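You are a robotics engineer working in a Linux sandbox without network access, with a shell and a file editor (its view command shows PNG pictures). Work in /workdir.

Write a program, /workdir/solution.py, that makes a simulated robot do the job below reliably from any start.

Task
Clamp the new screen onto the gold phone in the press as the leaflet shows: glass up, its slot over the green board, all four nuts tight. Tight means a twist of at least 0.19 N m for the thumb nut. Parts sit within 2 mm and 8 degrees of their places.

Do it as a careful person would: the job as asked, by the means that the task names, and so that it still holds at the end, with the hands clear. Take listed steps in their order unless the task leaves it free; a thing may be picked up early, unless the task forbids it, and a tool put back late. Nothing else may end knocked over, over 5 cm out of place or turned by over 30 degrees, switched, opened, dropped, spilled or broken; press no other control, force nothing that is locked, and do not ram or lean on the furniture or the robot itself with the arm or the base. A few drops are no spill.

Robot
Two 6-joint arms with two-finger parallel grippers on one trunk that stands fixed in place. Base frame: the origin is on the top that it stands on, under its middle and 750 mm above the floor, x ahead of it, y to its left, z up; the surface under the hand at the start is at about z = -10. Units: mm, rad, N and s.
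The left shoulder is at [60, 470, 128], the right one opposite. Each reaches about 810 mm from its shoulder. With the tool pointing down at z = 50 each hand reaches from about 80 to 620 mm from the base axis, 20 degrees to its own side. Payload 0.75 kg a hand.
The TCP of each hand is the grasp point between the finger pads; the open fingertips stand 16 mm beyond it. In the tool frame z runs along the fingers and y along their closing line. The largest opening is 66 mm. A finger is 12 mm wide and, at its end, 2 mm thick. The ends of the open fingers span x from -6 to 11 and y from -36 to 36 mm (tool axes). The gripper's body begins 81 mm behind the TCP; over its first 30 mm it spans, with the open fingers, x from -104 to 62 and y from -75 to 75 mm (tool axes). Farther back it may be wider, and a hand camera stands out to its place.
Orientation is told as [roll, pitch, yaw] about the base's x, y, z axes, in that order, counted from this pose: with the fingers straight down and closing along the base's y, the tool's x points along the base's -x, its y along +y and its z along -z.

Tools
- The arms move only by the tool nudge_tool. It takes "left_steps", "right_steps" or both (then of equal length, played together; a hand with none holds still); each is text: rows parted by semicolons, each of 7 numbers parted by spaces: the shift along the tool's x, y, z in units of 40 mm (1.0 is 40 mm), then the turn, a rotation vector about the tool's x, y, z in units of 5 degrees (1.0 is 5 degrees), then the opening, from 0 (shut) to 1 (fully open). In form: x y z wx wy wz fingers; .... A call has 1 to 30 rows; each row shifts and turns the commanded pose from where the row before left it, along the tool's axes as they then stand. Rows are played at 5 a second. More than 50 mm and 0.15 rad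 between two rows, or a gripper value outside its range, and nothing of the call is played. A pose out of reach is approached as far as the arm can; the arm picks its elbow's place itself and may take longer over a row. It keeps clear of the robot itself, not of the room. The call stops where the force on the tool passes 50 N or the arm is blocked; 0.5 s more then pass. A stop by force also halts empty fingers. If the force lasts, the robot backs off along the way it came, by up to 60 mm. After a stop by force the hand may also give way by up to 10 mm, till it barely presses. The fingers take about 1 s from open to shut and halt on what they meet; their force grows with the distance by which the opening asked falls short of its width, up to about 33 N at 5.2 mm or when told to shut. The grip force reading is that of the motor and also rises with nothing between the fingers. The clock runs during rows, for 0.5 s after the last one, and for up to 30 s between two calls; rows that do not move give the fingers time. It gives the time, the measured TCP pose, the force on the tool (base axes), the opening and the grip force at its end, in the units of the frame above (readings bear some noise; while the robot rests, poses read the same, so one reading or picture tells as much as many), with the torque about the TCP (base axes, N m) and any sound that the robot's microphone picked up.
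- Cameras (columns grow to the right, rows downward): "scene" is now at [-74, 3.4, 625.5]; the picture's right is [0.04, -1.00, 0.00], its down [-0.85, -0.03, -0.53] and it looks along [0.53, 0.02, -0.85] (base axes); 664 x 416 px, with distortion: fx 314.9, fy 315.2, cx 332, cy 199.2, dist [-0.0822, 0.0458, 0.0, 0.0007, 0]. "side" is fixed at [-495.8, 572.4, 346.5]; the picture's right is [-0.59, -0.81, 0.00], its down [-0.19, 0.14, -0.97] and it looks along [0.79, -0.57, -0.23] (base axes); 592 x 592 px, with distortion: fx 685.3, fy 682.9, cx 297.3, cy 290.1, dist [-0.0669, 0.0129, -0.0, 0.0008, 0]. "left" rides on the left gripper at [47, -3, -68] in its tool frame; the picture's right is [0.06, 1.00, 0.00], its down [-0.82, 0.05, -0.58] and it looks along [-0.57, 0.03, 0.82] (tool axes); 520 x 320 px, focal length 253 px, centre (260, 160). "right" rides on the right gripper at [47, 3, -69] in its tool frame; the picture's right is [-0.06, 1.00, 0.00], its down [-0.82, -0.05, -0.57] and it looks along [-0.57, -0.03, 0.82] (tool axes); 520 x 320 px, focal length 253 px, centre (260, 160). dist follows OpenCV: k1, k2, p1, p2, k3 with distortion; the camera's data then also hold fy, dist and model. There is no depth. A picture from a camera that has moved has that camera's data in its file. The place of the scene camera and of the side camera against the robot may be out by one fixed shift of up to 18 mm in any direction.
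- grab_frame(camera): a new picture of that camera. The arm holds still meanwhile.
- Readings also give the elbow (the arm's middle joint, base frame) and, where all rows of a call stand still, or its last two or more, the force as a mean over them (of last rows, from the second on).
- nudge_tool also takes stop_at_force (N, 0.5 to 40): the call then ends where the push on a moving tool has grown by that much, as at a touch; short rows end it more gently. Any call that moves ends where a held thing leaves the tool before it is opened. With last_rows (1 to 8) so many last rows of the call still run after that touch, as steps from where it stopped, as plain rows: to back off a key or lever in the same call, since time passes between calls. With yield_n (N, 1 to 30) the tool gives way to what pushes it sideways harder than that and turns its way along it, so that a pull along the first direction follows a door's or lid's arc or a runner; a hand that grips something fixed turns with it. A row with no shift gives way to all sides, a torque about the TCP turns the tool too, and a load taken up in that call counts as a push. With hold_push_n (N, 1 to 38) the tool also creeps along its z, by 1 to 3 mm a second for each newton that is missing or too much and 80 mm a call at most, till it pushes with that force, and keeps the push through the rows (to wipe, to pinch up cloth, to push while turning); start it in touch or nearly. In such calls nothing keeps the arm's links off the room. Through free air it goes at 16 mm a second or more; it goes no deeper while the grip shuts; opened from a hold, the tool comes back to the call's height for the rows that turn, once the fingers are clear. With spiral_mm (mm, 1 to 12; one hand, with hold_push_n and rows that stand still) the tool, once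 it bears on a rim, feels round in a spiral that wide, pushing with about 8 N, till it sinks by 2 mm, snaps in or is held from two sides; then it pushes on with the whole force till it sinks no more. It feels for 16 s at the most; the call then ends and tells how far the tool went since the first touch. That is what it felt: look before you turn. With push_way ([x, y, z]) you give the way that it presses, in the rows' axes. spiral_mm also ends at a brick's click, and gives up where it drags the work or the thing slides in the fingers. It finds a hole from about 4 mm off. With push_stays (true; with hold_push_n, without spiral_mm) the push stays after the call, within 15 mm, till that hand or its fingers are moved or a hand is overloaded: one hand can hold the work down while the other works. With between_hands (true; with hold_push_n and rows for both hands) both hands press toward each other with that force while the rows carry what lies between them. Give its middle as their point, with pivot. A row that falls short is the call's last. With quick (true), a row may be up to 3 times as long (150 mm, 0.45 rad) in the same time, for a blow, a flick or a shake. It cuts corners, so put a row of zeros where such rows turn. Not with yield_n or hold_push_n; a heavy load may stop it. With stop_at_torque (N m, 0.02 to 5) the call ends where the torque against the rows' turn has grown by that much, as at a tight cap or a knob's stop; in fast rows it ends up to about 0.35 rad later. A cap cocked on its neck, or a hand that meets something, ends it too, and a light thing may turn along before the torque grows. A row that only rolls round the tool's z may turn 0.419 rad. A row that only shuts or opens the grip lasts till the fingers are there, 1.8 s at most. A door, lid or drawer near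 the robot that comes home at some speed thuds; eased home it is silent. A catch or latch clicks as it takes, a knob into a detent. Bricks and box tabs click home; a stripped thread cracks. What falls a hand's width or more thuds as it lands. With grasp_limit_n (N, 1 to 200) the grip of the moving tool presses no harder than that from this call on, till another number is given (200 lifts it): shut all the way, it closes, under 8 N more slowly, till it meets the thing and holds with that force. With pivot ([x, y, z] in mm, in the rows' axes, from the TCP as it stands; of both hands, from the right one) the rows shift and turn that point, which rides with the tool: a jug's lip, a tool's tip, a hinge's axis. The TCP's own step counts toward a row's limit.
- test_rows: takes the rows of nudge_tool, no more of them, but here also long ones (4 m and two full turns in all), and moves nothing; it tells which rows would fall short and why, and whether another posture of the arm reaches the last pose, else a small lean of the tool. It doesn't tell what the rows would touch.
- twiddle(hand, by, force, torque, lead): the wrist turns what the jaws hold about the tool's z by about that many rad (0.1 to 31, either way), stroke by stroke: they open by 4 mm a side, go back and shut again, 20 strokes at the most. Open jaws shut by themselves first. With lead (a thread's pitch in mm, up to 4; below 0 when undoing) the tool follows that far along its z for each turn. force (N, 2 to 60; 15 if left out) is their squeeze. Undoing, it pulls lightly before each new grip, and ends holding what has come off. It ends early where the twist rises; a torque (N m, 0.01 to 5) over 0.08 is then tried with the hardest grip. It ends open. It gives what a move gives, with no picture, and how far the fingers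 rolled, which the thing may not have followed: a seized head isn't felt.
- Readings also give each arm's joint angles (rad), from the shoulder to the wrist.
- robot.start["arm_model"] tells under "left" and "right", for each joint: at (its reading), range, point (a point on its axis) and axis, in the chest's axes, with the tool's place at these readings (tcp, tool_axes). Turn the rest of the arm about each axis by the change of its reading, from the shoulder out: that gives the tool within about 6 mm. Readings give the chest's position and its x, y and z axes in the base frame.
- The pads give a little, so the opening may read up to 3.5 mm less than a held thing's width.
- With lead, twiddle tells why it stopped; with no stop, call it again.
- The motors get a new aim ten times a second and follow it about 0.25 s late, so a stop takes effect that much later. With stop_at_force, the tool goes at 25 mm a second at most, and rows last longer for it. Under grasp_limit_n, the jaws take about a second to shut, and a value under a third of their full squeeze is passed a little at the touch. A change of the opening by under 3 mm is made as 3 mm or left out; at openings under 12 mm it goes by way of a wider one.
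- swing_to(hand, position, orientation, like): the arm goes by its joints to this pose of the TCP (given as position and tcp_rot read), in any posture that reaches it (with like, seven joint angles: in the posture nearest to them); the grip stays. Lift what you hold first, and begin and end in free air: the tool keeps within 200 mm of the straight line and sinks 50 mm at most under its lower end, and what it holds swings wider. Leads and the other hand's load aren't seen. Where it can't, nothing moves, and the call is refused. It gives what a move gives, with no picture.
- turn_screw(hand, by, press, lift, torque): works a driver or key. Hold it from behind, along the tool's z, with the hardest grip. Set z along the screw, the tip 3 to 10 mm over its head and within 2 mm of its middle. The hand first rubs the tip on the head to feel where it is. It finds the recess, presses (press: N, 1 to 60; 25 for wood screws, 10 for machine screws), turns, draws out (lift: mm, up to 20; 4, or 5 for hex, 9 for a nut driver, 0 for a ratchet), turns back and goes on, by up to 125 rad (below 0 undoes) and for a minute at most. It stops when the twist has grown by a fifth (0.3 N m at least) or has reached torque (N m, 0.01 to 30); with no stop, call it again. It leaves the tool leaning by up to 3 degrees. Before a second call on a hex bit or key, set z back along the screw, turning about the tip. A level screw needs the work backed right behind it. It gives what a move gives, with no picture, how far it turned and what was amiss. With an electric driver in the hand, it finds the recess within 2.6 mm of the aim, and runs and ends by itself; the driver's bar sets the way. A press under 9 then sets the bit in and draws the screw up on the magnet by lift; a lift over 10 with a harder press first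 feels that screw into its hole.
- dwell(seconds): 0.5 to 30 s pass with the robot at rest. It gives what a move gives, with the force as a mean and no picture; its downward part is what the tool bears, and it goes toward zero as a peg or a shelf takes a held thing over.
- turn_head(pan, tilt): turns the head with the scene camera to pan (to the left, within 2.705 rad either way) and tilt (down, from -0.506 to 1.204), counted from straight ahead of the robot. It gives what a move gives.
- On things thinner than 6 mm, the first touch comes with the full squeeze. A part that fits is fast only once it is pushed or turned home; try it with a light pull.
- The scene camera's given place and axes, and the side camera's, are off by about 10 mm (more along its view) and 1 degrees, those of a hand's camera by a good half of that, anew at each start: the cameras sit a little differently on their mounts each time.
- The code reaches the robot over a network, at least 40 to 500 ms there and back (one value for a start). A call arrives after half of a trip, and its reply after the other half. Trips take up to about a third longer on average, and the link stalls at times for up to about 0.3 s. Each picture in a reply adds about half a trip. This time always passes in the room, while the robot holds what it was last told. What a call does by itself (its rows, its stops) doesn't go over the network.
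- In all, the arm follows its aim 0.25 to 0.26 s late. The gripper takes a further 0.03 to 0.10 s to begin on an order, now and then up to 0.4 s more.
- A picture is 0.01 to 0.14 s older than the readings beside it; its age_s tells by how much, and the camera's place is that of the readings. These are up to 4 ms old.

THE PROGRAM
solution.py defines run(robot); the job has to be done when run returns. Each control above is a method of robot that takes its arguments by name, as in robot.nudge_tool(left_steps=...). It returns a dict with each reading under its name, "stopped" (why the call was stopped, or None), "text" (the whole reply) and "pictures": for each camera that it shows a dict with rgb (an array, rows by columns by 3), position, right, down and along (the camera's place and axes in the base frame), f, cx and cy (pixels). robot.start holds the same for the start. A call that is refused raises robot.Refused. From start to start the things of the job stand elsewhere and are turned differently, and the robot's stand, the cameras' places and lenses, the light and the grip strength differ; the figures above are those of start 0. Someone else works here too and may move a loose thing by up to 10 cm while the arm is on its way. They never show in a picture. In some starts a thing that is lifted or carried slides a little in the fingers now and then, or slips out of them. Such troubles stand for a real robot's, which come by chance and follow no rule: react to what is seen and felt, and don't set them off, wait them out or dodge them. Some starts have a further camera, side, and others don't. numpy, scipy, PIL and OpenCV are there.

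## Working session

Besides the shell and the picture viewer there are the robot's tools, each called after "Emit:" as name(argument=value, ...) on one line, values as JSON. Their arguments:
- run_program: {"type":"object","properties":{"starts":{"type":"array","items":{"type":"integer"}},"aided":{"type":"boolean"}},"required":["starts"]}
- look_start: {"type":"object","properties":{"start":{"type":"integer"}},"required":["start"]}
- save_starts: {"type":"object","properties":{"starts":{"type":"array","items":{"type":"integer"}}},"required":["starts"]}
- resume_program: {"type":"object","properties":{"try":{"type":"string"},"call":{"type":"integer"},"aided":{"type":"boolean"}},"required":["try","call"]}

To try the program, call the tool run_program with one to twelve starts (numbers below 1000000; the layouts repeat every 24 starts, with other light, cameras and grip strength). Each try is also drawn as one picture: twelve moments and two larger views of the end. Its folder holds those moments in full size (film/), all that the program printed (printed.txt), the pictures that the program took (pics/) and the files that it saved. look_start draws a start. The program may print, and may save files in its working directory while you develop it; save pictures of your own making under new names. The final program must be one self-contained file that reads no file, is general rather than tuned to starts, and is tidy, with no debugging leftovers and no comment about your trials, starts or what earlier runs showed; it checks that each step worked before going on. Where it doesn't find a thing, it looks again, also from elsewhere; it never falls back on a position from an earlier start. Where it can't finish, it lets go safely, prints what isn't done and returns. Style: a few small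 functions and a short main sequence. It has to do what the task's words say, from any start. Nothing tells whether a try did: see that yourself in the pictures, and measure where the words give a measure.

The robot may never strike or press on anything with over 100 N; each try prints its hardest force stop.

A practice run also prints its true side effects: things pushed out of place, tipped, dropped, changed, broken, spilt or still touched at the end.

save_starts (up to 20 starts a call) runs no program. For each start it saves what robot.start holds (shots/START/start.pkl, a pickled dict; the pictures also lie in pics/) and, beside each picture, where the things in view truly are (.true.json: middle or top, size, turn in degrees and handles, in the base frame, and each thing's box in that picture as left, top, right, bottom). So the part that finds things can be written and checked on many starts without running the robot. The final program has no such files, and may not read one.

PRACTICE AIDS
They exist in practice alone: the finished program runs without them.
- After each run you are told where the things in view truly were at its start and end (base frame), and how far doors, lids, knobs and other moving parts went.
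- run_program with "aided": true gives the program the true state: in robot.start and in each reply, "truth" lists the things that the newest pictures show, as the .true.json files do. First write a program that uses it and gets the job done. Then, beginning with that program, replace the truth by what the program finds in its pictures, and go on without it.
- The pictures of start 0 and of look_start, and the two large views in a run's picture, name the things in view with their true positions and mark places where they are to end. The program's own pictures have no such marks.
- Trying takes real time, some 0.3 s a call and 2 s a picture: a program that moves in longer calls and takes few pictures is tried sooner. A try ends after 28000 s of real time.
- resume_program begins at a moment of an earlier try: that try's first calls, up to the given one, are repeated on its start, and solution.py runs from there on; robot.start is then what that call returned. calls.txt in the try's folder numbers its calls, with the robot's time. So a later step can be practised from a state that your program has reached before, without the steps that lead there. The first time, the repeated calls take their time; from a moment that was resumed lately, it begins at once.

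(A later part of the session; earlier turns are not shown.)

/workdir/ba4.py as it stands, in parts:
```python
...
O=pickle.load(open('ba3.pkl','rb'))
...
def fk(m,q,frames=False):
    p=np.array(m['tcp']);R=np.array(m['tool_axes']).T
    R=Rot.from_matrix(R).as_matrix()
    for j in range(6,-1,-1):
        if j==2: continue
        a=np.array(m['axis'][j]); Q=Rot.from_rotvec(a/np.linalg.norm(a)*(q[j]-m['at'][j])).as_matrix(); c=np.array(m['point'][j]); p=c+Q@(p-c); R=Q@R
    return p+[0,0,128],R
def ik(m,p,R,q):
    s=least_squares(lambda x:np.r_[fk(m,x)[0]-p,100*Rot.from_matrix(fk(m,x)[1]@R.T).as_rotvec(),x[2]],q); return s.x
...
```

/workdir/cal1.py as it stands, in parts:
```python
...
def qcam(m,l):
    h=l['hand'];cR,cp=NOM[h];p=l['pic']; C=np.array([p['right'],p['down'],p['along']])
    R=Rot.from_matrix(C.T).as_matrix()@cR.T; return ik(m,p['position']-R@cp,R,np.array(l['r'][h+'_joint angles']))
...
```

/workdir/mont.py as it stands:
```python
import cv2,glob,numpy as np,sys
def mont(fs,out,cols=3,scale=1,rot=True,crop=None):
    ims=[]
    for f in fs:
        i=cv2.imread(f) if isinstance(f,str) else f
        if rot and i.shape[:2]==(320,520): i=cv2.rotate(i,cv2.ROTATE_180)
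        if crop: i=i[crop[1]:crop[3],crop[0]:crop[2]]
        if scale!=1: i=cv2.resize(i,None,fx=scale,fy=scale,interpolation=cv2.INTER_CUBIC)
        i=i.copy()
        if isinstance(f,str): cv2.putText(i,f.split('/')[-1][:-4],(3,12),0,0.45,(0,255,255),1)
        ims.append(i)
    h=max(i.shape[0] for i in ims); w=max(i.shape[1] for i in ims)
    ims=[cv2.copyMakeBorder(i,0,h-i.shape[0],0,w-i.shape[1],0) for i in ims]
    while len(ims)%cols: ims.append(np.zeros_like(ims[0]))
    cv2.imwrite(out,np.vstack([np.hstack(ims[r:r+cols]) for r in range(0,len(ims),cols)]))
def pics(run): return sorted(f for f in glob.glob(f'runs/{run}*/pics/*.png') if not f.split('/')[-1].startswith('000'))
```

View /workdir/v/a.png

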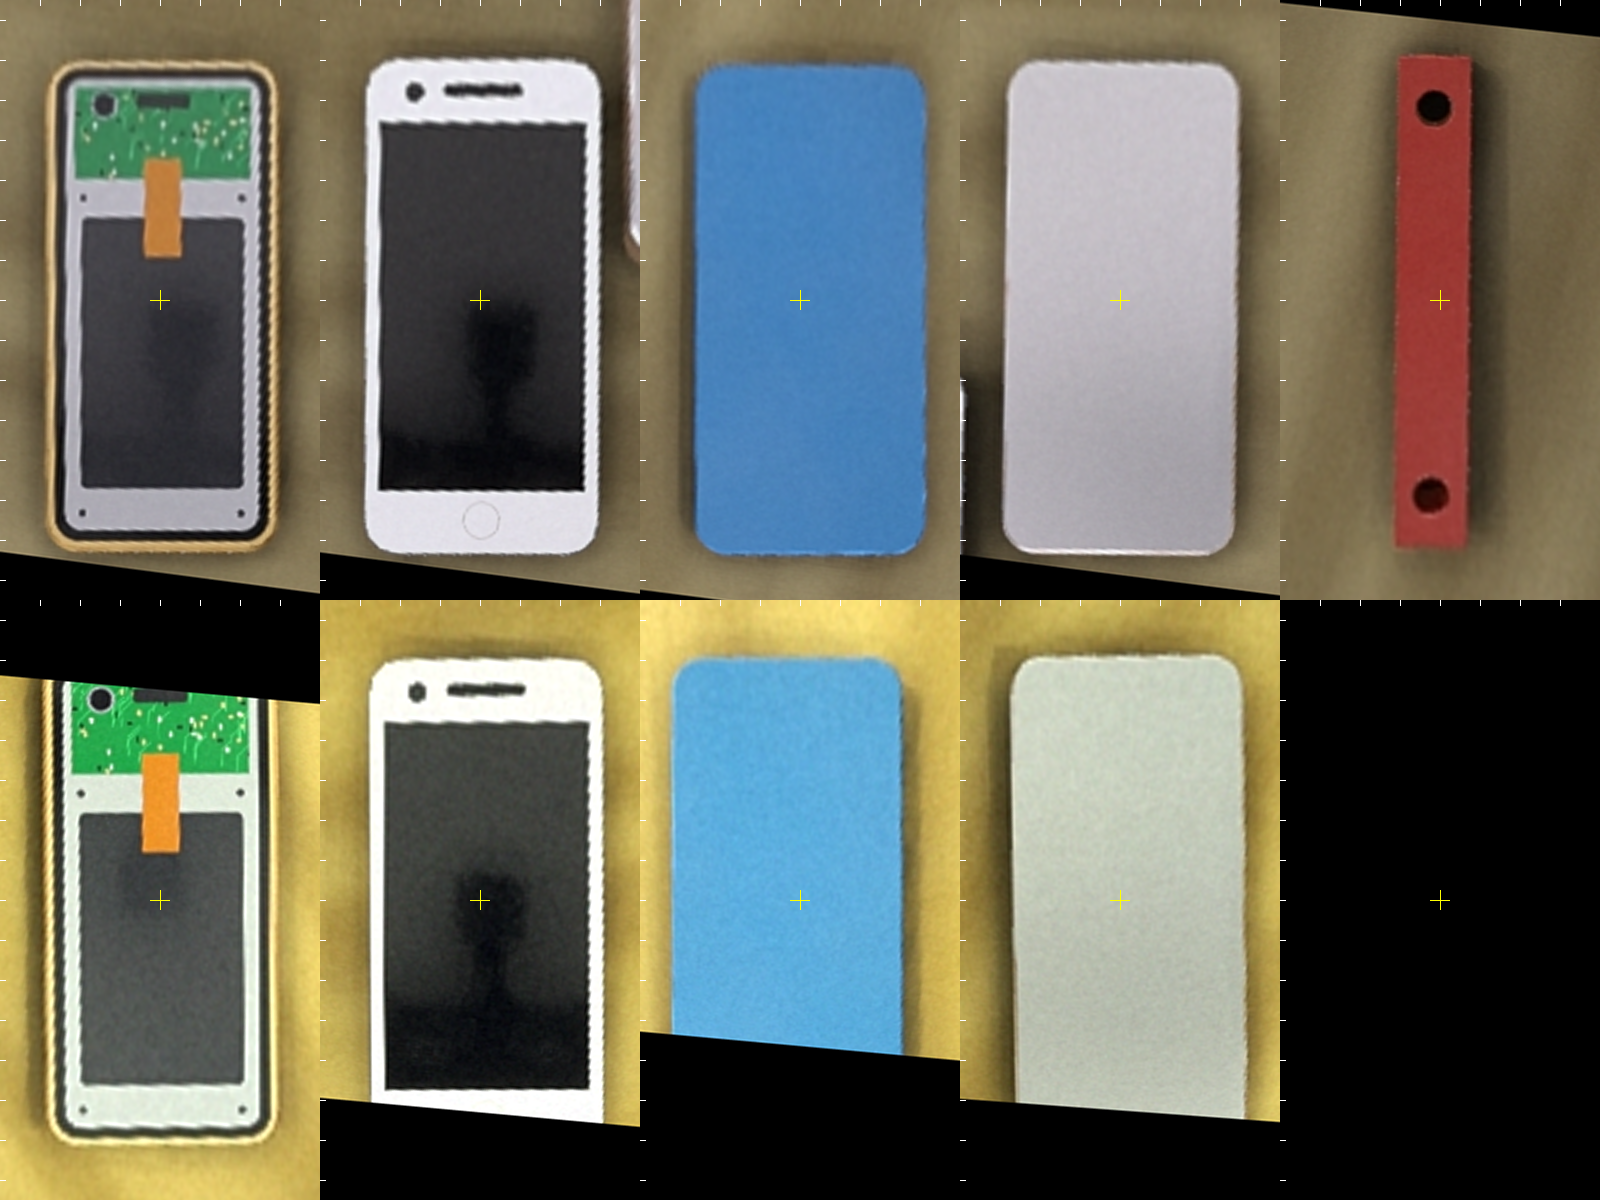

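```bash
cd /workdir
python3 -c "
import cv2,numpy as np,pickle
from mont import *
def cr(f,x,y,w=60,h=50,k=5,rot=True):
    i=cv2.imread(f) if isinstance(f,str) else f
    if rot: i=cv2.rotate(i,cv2.ROTATE_180)
    i=((i/255)**.7*255).astype('u1')
    return cv2.resize(i[max(0,y-h):y+h,max(0,x-w):x+w],None,fx=k,fy=k,interpolation=cv2.INTER_CUBIC)
p='runs/004_start0/pics/'
ims=[cr(p+'021_left.png',78,232,50,40),cr(p+'021_left.png',206,230,50,40),cr(p+'025_left.png',207,278,50,40),cr(p+'031_left.png',263,240,50,60,3.3)]
for st in (0,12):
  L=pickle.load(open(f'runs/007_start{st}/log.pkl','rb'))['log']
  for n in('brass peg','yellow washer'):
    ls=[l for l in L if l['tag']==n and l['r'][l['hand']+'_position'][2]<70]
    for l in ls[:2]+ls[-1:]: ims.append(cr(l['pic']['rgb'][...,::-1].copy(),260,210,62,50,4))
mont(ims[:12],'v/a.png',4,rot=False)
"
```

```text
(no output)
```

View /workdir/v/a.png

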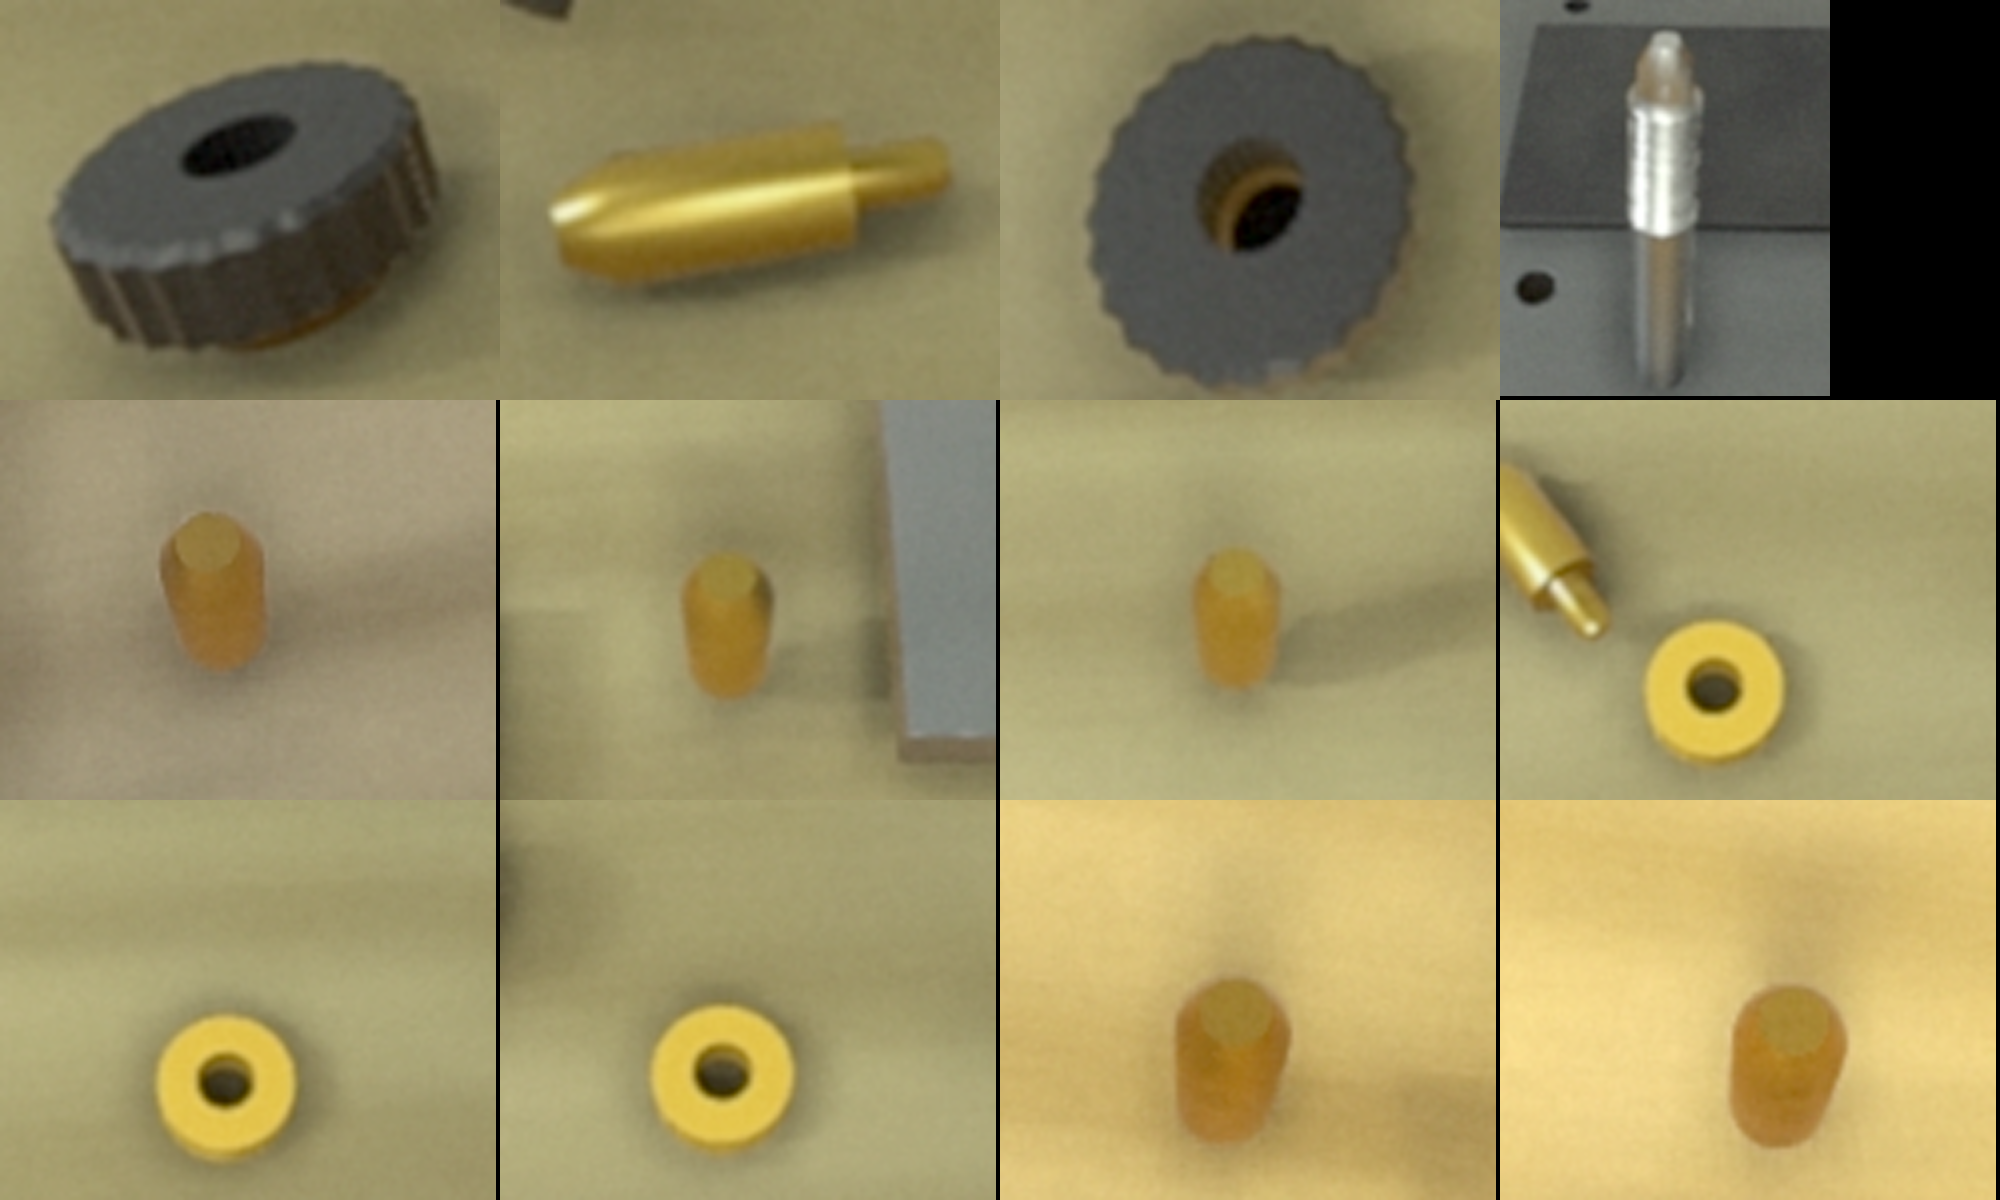

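```bash
cd /workdir
cat > stiff.py <<'E'
from cal1 import *
W=pickle.load(open('cal1.pkl','rb'))
def jac(m,q):
    p,R=fk(m,q); J=[]
    for j in (0,1,3,4,5,6):
        p2,R2=fk(m,q+np.eye(7)[j]*1e-5); J.append(np.r_[(p2-p)/1e3,Rot.from_matrix(R2@R.T).as_rotvec()]/1e-5)
    return np.array(J).T
for st in(0,8,12,16):
  for h in('right','left'):
    m=O[st]['model'][h]; A=[]
    for l in O[st]['log']+(W[st]['log'] if st in W else []):
        if l['hand']!=h or l.get('tag') in('other','fingers'): continue
        r=l['r']; q=qcam(m,l); qc=ik(m,*l['cmd'],q)
        if np.hypot(l['cmd'][0][0]-60,abs(l['cmd'][0][1]-(470 if h=='left' else -470)))>555: continue
        A.append(np.r_[np.delete(qc-q,2)*1e3,jac(m,q).T@np.r_[r[h+'_wrist_force'],r[h+'_wrist_torque']],q])
    A=np.array(A); print(st,h,len(A))
    if len(A)<12: continue
    s=''
    for j in range(6):
        k,c=np.polyfit(A[:,6+j],A[:,j],1); 
        s+='  j%d e[%.0f,%.0f] tau[%.1f,%.1f] k %.1f c %.1f sd %.1f\n'%(j,*np.percentile(A[:,j],[8,92]),*np.percentile(A[:,6+j],[8,92]),k,c,np.std(A[:,j]-k*A[:,6+j]-c))
    if st in(0,12): print(s,end='')
E
python3 stiff.py
```

```text
0 right 47
  j0 e[-6,18] tau[-0.5,0.5] k -6.8 c 5.6 sd 7.5
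  j1 e[-17,22] tau[-1.6,2.0] k 3.3 c 5.4 sd 12.8
  j2 e[-50,15] tau[-4.4,4.4] k -2.6 c -12.7 sd 22.6
  j3 e[-23,4] tau[-0.3,0.3] k -6.4 c -8.9 sd 10.6
  j4 e[-9,26] tau[-3.5,3.2] k -0.1 c 6.5 sd 13.5
  j5 e[-2,22] tau[-0.1,0.1] k -44.7 c 8.7 sd 6.7
0 left 56
  j0 e[-8,5] tau[-0.4,0.5] k -8.6 c -1.0 sd 3.7
  j1 e[-26,19] tau[-1.1,1.6] k -3.4 c -4.2 sd 16.2
  j2 e[-14,11] tau[-3.6,3.7] k -1.8 c -1.4 sd 13.7
  j3 e[4,20] tau[-0.3,0.3] k -1.9 c 12.0 sd 6.0
  j4 e[-8,2] tau[-2.7,2.5] k -0.3 c -3.8 sd 7.4
  j5 e[-14,4] tau[-0.1,0.1] k -51.4 c -4.7 sd 5.5
8 right 30
8 left 25
12 right 49
  j0 e[-8,7] tau[-0.5,0.4] k -10.0 c -1.3 sd 4.2
  j1 e[-17,10] tau[-1.3,1.4] k -0.6 c 0.1 sd 9.8
  j2 e[-9,11] tau[-3.4,3.7] k -2.2 c 0.4 sd 5.1
  j3 e[-13,10] tau[-0.2,0.3] k -1.6 c 2.1 sd 7.7
  j4 e[-6,4] tau[-2.5,2.5] k 0.2 c -0.5 sd 3.8
  j5 e[-9,12] tau[-0.1,0.1] k -43.8 c 0.1 sd 5.9
12 left 53
  j0 e[-10,4] tau[-0.5,0.5] k -7.5 c -2.6 sd 5.0
  j1 e[-29,16] tau[-1.4,1.5] k -2.1 c -2.5 sd 19.6
  j2 e[-15,17] tau[-3.5,3.3] k -1.7 c -3.3 sd 26.9
  j3 e[-5,13] tau[-0.3,0.2] k -0.9 c 5.0 sd 8.0
  j4 e[-12,9] tau[-2.9,2.3] k -0.2 c 3.3 sd 20.9
  j5 e[-13,5] tau[-0.1,0.1] k -53.2 c -4.4 sd 5.3
16 right 30
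16 left 29
```

```bash
cd /workdir; cat > solution.py <<'E'
import numpy as np, cv2, time, pickle
from scipy.spatial.transform import Rotation
np.set_printoptions(suppress=True,precision=1,linewidth=160)
inv=np.linalg.inv
def pose(p=(0,0,0),turn=(0,0,0)):
    T=np.eye(4); T[:3,:3]=cv2.Rodrigues(np.array(turn,float))[0]; T[:3,3]=p; return T
def twist(T): return np.r_[T[:3,3],Rotation.from_matrix(T[:3,:3]).as_rotvec()]
DOWN=pose(turn=(0,np.pi,0))
class Arm:
    def __init__(s,robot,name):
        s.robot,s.name=robot,name; m=robot.start['arm_model'][name]; j=[0,1,3,4,5,6]
        s.at=np.array(m['at'])[j]; s.axes=np.array(m['axis'])[j]; s.axes/=np.linalg.norm(s.axes,axis=1,keepdims=True)
        s.points=np.array(m['point'])[j]+robot.start['chest position']
        s.home=pose(np.add(m['tcp'],robot.start['chest position']),Rotation.from_matrix(np.transpose(m['tool_axes'])).as_rotvec())
        s.read(robot.start)
    def fk(s,q,jac=False):
        T=np.eye(4); ax=[];pt=[]
        for a,p,d in zip(s.axes,s.points,q-s.at):
            ax.append(T[:3,:3]@a); pt.append(T[:3,:3]@p+T[:3,3])
            S=pose(turn=a*d); S[:3,3]=p-S[:3,:3]@p; T=T@S
        T=T@s.home
        return (T,np.c_[np.cross(ax,T[:3,3]-np.array(pt)),ax].T) if jac else T
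    def ik(s,T,q):
        for _ in range(20):
            F,J=s.fk(q,True); e=np.r_[T[:3,3]-F[:3,3],twist(T@inv(F))[3:]]
            d=np.linalg.solve(J,e); q=q+d/max(1,abs(d).max()/.3)
            if abs(d).max()<1e-5: break
        return q
    def read(s,r):
        s.r=r; n=s.name
        T=pose(r[n+'_position'],Rotation.from_euler('xyz',r[n+'_tcp_rot']).as_rotvec())@DOWN
        s.q=s.ik(T,np.delete(r[n+'_joint angles'],2))
    def play(s,Ts,g=1,**kw):
        rows=[' '.join('%.5f'%v for v in [*(t[:3]/40),*(np.degrees(t[3:])/5),g]) for t in (twist(inv(a)@b) for a,b in zip(Ts,Ts[1:]))]
        s.read(s.robot.nudge_tool(**{s.name+'_steps':'; '.join(rows)},**kw))
def run(robot):
    for n,sg in(('right',-1),('left',1)):
      a=Arm(robot,n)
      for p in([300,20*sg,130],[200,250*sg,130]):
        t=time.time(); c=robot.dwell(seconds=.5)['clock']
        r=robot.swing_to(hand=n,position=p,orientation=[0,0,0]); a.read(r)
        qc=a.ik(pose(p)@DOWN,a.q); print(n,p,'swing %.1f %.1f'%(r['clock']-c,time.time()-t),(qc-a.q)*1e3,r[n+'_position'])
        for d in(.05,-.05,.05,-.05,.015,.015,.01,.005,.003,.003,.003):
            q2=qc+d; a.play([a.fk(qc),a.fk((qc+q2)/2),a.fk(q2),a.fk(q2)]); qc=q2
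            print('  ',d,(qc-a.q)*1e3,a.r[n+'_wrist_force'],a.r[n+'_wrist_torque'])
      robot.swing_to(hand=n,position=[300,350*sg,200],orientation=[0,0,0])
E
```

```text
(no output)
```

Emit:
run_program(starts=[8,21])

```text
start 8: the program ran to its end; ended at 76 s after 54 calls; force stops 0; side effects: none; picture: runs/008_start8/film.png
truly, at the start (base frame, mm): press base middle [288.0, -22.0, 31.0], turned -91.0 degrees; brass peg middle [474.0, 194.0, 14.0], turned 121.0 degrees; brass peg middle [404.0, -67.0, 14.0], turned 38.0 degrees; brass peg middle [180.0, -59.0, 14.0], turned 40.0 degrees; brass peg middle [148.0, 68.0, 14.0], turned -78.0 degrees; brass peg middle [351.0, 161.0, 14.0], turned -115.0 degrees; brass peg middle [355.0, 103.0, 14.0], turned -170.0 degrees; gold phone middle [350.0, -178.0, 1.0], turned -13.0 degrees; new screen middle [224.0, -317.0, 9.0], turned 36.0 degrees; blue rubber pad middle [259.0, -457.0, 0.0], turned 161.0 degrees; pressure plate middle [485.0, -408.0, 1.0], turned -52.0 degrees; red clamp bar middle [417.0, 8.0, 1.0], turned -135.0 degrees; red clamp bar middle [84.0, -138.0, 1.0], turned 151.0 degrees; yellow washer middle [338.0, -253.0, 0.0], turned -33.0 degrees; yellow washer middle [359.0, 317.0, 0.0], turned -115.0 degrees; yellow washer middle [445.0, 153.0, 0.0], turned 160.0 degrees
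truly, at the end (base frame, mm): press base middle [288.0, -22.0, 31.0], turned -91.0 degrees; brass peg middle [474.0, 194.0, 14.0], turned 121.0 degrees; brass peg middle [404.0, -67.0, 14.0], turned 38.0 degrees; brass peg middle [180.0, -59.0, 14.0], turned 40.0 degrees; brass peg middle [148.0, 68.0, 14.0], turned -78.0 degrees; brass peg middle [351.0, 161.0, 14.0], turned -115.0 degrees; brass peg middle [355.0, 103.0, 14.0], turned -170.0 degrees; gold phone middle [350.0, -178.0, 1.0], turned -13.0 degrees; new screen middle [224.0, -317.0, 9.0], turned 36.0 degrees; blue rubber pad middle [259.0, -457.0, 0.0], turned 161.0 degrees; pressure plate middle [485.0, -408.0, 1.0], turned -52.0 degrees; red clamp bar middle [417.0, 8.0, 1.0], turned -135.0 degrees; red clamp bar middle [84.0, -138.0, 1.0], turned 151.0 degrees; yellow washer middle [338.0, -253.0, 0.0], turned -33.0 degrees; yellow washer middle [359.0, 317.0, 0.0], turned -115.0 degrees; yellow washer middle [445.0, 153.0, 0.0], turned 160.0 degrees
 6.6  7.7] [2.3, 2.0, 1.9] [0.0, -0.04, 0.12]
   0.015 [ 1.7 -2.9 -4.1  2.7  6.5  2.8] [2.7, 0.5, 2.1] [-0.02, -0.08, 0.13]
   0.01 [ 0.4 -4.5 -2.4  2.7  4.5  2.2] [1.3, 1.0, 2.9] [0.13, -0.11, 0.06]
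   0.005 [ 1.4 -0.9 -0.9  3.  -0.4 -4.1] [1.2, -0.8, 2.4] [0.06, -0.06, 0.16]
   0.003 [ 4.8 -0.4 -4.8 -2.6  3.2 -0.5] [0.2, 0.1, 2.8] [-0.06, -0.05, 0.0]
   0.003 [ 5.  -0.3 -6.8  1.1  6.6  2.2] [2.2, 0.1, 2.4] [-0.02, 0.0, 0.1]
   0.003 [ 6.5 -4.3 -3.2  0.4 -1.3  2.5] [0.4, -1.3, 0.6] [0.11, -0.14, 0.06]
left [300, 20, 130] swing 1.4 1.5 [ -1.5  -7.1 -21.9   1.1  -2.2   7.6] [297.0, 24.5, 119.9]
   0.05 [  1.9 -10.9   0.2  -0.5   4.7   4.7] [1.7, -1.2, 2.3] [-0.03, -0.05, -0.13]
   -0.05 [ -3.2 -38.9 -13.3   2.4  -4.2  -7.8] [-0.3, 1.6, -4.4] [0.05, 0.08, 0.09]
   0.05 [-0.1 -8.2 -8.4  3.3 10.7  0.4] [-0.2, -0.2, 3.3] [-0.01, -0.08, -0.04]
   -0.05 [ -0.8 -34.5 -16.7  -1.9  -0.8  -3. ] [-0.9, 0.0, -4.2] [0.0, 0.06, 0.08]
   0.015 [  1.2 -21.3  -2.1   6.3   4.3   0.9] [4.8, -6.8, 1.8] [-0.1, -0.09, -0.08]
   0.015 [  3.5 -11.3   1.4   0.8   1.6   5.7] [2.0, -2.3, 3.4] [-0.05, -0.12, -0.06]
   0.01 [  6.6 -11.9   5.3   0.5   0.4  10.5] [1.3, -0.8, 2.6] [-0.08, -0.08, -0.13]
   0.005 [  6.1 -11.6  -0.   -1.1   0.3   9.3] [-0.1, 2.8, 1.6] [-0.1, -0.1, -0.09]
   0.003 [  3.5 -12.3   1.8   1.5  -4.4   5.6] [-1.1, 4.0, 1.9] [-0.09, -0.06, -0.08]
   0.003 [  3.3 -10.6  -3.6   1.3   2.6   6.6] [0.2, -0.8, 1.5] [-0.11, -0.12, -0.09]
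   0.003 [ 3.1 -9.  -3.1  3.6 -1.5  7.4] [-0.9, 1.8, 1.9] [-0.08, -0.05, -0.09]
left [200, 250, 130] swing 2.2 1.8 [ -5.6 -15.    0.8  -0.3  -2.4  -9.4] [198.6, 249.4, 126.3]
   0.05 [-2.1 -6.5  3.8  4.6  2.4  1.9] [2.1, -0.2, 2.5] [-0.09, -0.09, -0.09]
   -0.05 [ -9.3 -20.7 -13.9   1.7  -2.  -11.6] [-0.2, -1.4, -4.0] [0.08, 0.05, 0.09]
   0.05 [-2.   3.1 -0.2  5.1 -1.1 -4.6] [1.7, 0.3, 2.8] [-0.02, -0.1, -0.13]
   -0.05 [ -8.6 -13.3 -13.8  -1.  -11.1 -10. ] [-1.3, -0.6, -4.1] [0.07, 0.09, 0.09]
   0.015 [ 1.  -3.4  2.3 -0.5 -2.8  4.1] [-0.1, 0.2, 1.6] [-0.02, -0.11, -0.03]
   0.015 [-0.6 -3.7  1.9  2.2  1.5 -2.4] [1.0, -0.9, 2.7] [-0.08, -0.08, -0.1]
   0.01 [ 4.2  1.3 -0.2  2.4  1.7  5.7] [1.8, -1.3, 2.6] [-0.03, -0.06, -0.06]
   0.005 [ 5.  -2.5  0.6 -0.7 -0.1  7.9] [-0.1, 0.0, 2.1] [-0.07, -0.11, 0.01]
   0.003 [ 2.2  1.7 -3.   2.3  5.4  7.5] [1.2, -0.5, 3.2] [0.08, 0.05, -0.11]
   0.003 [ 5.1  0.4 -3.3 -0.8  6.6  6.6] [1.6, 0.3, 3.0] [-0.09, -0.12, -0.05]
   0.003 [ 4.6 -2.4 -1.2  0.3  2.   6.9] [1.5, -2.5, 1.8] [-0.09, -0.09, -0.08]

start 21: the program crashed; ended at 1 s after 2 calls; force stops 0; side effects: none; picture: runs/008_start21/film.png
truly, at the start (base frame, mm): press base middle [258.0, -29.0, 36.0], turned -89.0 degrees; brass peg middle [359.0, -57.0, 18.0], turned 70.0 degrees; brass peg middle [296.0, 351.0, 18.0], turned -15.0 degrees; brass peg middle [417.0, 113.0, 18.0], turned 178.0 degrees; brass peg middle [382.0, -92.0, 18.0], turned -17.0 degrees; brass peg middle [88.0, 146.0, 18.0], turned 111.0 degrees; brass peg middle [172.0, 203.0, 18.0], turned -145.0 degrees; gold phone middle [232.0, -204.0, 4.0], turned -5.0 degrees; new screen middle [278.0, -325.0, 12.0], turned -3.0 degrees; blue rubber pad middle [308.0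, -440.0, 3.0], turned -158.0 degrees; pressure plate middle [514.0, -306.0, 5.0], turned 1.0 degrees; red clamp bar middle [390.0, -204.0, 5.0], turned 153.0 degrees; red clamp bar middle [120.0, -226.0, 5.0], turned -169.0 degrees; yellow washer middle [62.0, 195.0, 3.0], turned -79.0 degrees; yellow washer middle [378.0, 39.0, 3.0], turned -117.0 degrees; yellow washer middle [381.0, 100.0, 3.0], turned 149.0 degrees
truly, at the end (base frame, mm): press base middle [258.0, -29.0, 36.0], turned -89.0 degrees; brass peg middle [359.0, -57.0, 18.0], turned 70.0 degrees; brass peg middle [296.0, 351.0, 18.0], turned -15.0 degrees; brass peg middle [417.0, 113.0, 18.0], turned 178.0 degrees; brass peg middle [382.0, -92.0, 18.0], turned -17.0 degrees; brass peg middle [88.0, 146.0, 18.0], turned 111.0 degrees; brass peg middle [172.0, 203.0, 18.0], turned -145.0 degrees; gold phone middle [232.0, -204.0, 4.0], turned -5.0 degrees; new screen middle [278.0, -325.0, 12.0], turned -3.0 degrees; blue rubber pad middle [308.0, -440.0, 3.0], turned -158.0 degrees; pressure plate middle [514.0, -306.0, 5.0], turned 1.0 degrees; red clamp bar middle [390.0, -204.0, 5.0], turned 153.0 degrees; red clamp bar middle [120.0, -226.0, 5.0], turned -169.0 degrees; yellow washer middle [62.0, 195.0, 3.0], turned -79.0 degrees; yellow washer middle [378.0, 39.0, 3.0], turned -117.0 degrees; yellow washer middle [381.0, 100.0, 3.0], turned 149.0 degrees
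Traceback (most recent call last):
  File "solution.py", line 41, in run
    r=robot.swing_to(hand=n,position=p,orientation=[0,0,0]); a.read(r)
Refused: it found no way there; nothing moved
```

```bash
cd /workdir; cat runs/008_start8/printed.txt | sed 's/, /,/g; s/  */ /g' | head -24;  cat runs/008*/printed.txt | grep -v '^   0.0[01]' | sed 's/, /,/g; s/  */ /g; s/\] \[.*/]/'| tail -30
```

```text
right [300,-20,130] swing 1.5 1.2 [ 0.3 -7.5 -18.6 -1.6 -4.4 10.7] [297.5,-24.4,120.7]
 0.05 [ 2.2 -8.3 -7.3 5.8 5.8 5.5] [0.7,1.1,1.7] [0.1,-0.05,0.09]
 -0.05 [ 0.6 -39. -6.1 -3.9 -6.9 1.5] [0.4,1.0,-3.0] [0.07,0.01,-0.05]
 0.05 [ 3.9 -6.3 -7.5 -1.5 5.1 5.1] [1.6,2.2,2.7] [-0.1,0.02,0.14]
 -0.05 [ 1. -36.9 -12. -1.8 -7.5 -2.1] [-0.5,0.8,-3.5] [-0.1,0.11,-0.11]
 0.015 [ 6. -24.9 -6.8 1.4 0.9 5.6] [3.5,6.1,0.1] [0.11,-0.05,0.11]
 0.015 [ 6.7 -9.4 -15.9 1. 9.5 3.6] [3.7,4.5,0.9] [0.0,-0.05,0.11]
 0.01 [ 3.3 -8.2 -6. 3. -1.8 -0.3] [-1.3,-4.6,1.0] [0.08,-0.09,0.14]
 0.005 [ 5.6 -9.3 -7.7 -1.4 -2.5 2.5] [-0.5,-3.4,1.2] [0.0,0.0,0.09]
 0.003 [ 7.1 -4.2 -10.4 -0.2 7. 2.3] [-0.2,-1.5,1.6] [0.06,-0.08,0.11]
 0.003 [ 4.8 -10.5 -4.5 3.3 1.9 0. ] [-1.0,-5.5,0.7] [0.1,-0.07,0.13]
 0.003 [ 5.6 -7.5 -5.4 0.5 6.4 1.9] [-0.1,-1.6,3.3] [0.05,-0.09,0.11]
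right [200,-250,130] swing 2.3 1.6 [ -4.2 -14.9 -1.2 -4.7 -3.2 -4.4] [197.8,-249.8,125.8]
 0.05 [ 1.8 3.7 -7. 3.2 6.3 6.1] [1.8,-0.2,2.4] [0.11,-0.12,0.12]
 -0.05 [ -0.4 -15.1 -20.6 -5.9 1.5 0. ] [-1.7,-0.5,-3.4] [-0.09,0.09,-0.14]
 0.05 [12.6 -2.3 -6.7 -1.4 10.2 12.2] [2.8,-0.2,1.9] [0.04,-0.1,0.16]
 -0.05 [ -4.9 -19. -15.9 -6. 0.7 -4.4] [-1.2,1.3,-4.4] [-0.04,0.1,-0.14]
 0.015 [ 4.4 -3.2 -4.9 1.9 6.6 7.7] [2.3,2.0,1.9] [0.0,-0.04,0.12]
 0.015 [ 1.7 -2.9 -4.1 2.7 6.5 2.8] [2.7,0.5,2.1] [-0.02,-0.08,0.13]
 0.01 [ 0.4 -4.5 -2.4 2.7 4.5 2.2] [1.3,1.0,2.9] [0.13,-0.11,0.06]
 0.005 [ 1.4 -0.9 -0.9 3. -0.4 -4.1] [1.2,-0.8,2.4] [0.06,-0.06,0.16]
 0.003 [ 4.8 -0.4 -4.8 -2.6 3.2 -0.5] [0.2,0.1,2.8] [-0.06,-0.05,0.0]
 0.003 [ 5. -0.3 -6.8 1.1 6.6 2.2] [2.2,0.1,2.4] [-0.02,0.0,0.1]
 0.003 [ 6.5 -4.3 -3.2 0.4 -1.3 2.5] [0.4,-1.3,0.6] [0.11,-0.14,0.06]
 File "solution.py",line 41,in run
 r=robot.swing_to(hand=n,position=p,orientation=[0,0,0]); a.read(r)
 ~~~~~~~~~~~~^^
Refused: it found no way there; nothing moved
right [300,-20,130] swing 1.5 1.2 [ 0.3 -7.5 -18.6 -1.6 -4.4 10.7]
 0.05 [ 2.2 -8.3 -7.3 5.8 5.8 5.5]
 -0.05 [ 0.6 -39. -6.1 -3.9 -6.9 1.5]
 0.05 [ 3.9 -6.3 -7.5 -1.5 5.1 5.1]
 -0.05 [ 1. -36.9 -12. -1.8 -7.5 -2.1]
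right [200,-250,130] swing 2.3 1.6 [ -4.2 -14.9 -1.2 -4.7 -3.2 -4.4]
 0.05 [ 1.8 3.7 -7. 3.2 6.3 6.1]
 -0.05 [ -0.4 -15.1 -20.6 -5.9 1.5 0. ]
 0.05 [12.6 -2.3 -6.7 -1.4 10.2 12.2]
 -0.05 [ -4.9 -19. -15.9 -6. 0.7 -4.4]
left [300,20,130] swing 1.4 1.5 [ -1.5 -7.1 -21.9 1.1 -2.2 7.6]
 0.05 [ 1.9 -10.9 0.2 -0.5 4.7 4.7]
 -0.05 [ -3.2 -38.9 -13.3 2.4 -4.2 -7.8]
 0.05 [-0.1 -8.2 -8.4 3.3 10.7 0.4]
 -0.05 [ -0.8 -34.5 -16.7 -1.9 -0.8 -3. ]
left [200,250,130] swing 2.2 1.8 [ -5.6 -15. 0.8 -0.3 -2.4 -9.4]
 0.05 [-2.1 -6.5 3.8 4.6 2.4 1.9]
 -0.05 [ -9.3 -20.7 -13.9 1.7 -2. -11.6]
 0.05 [-2. 3.1 -0.2 5.1 -1.1 -4.6]
 -0.05 [ -8.6 -13.3 -13.8 -1. -11.1 -10. ]
```

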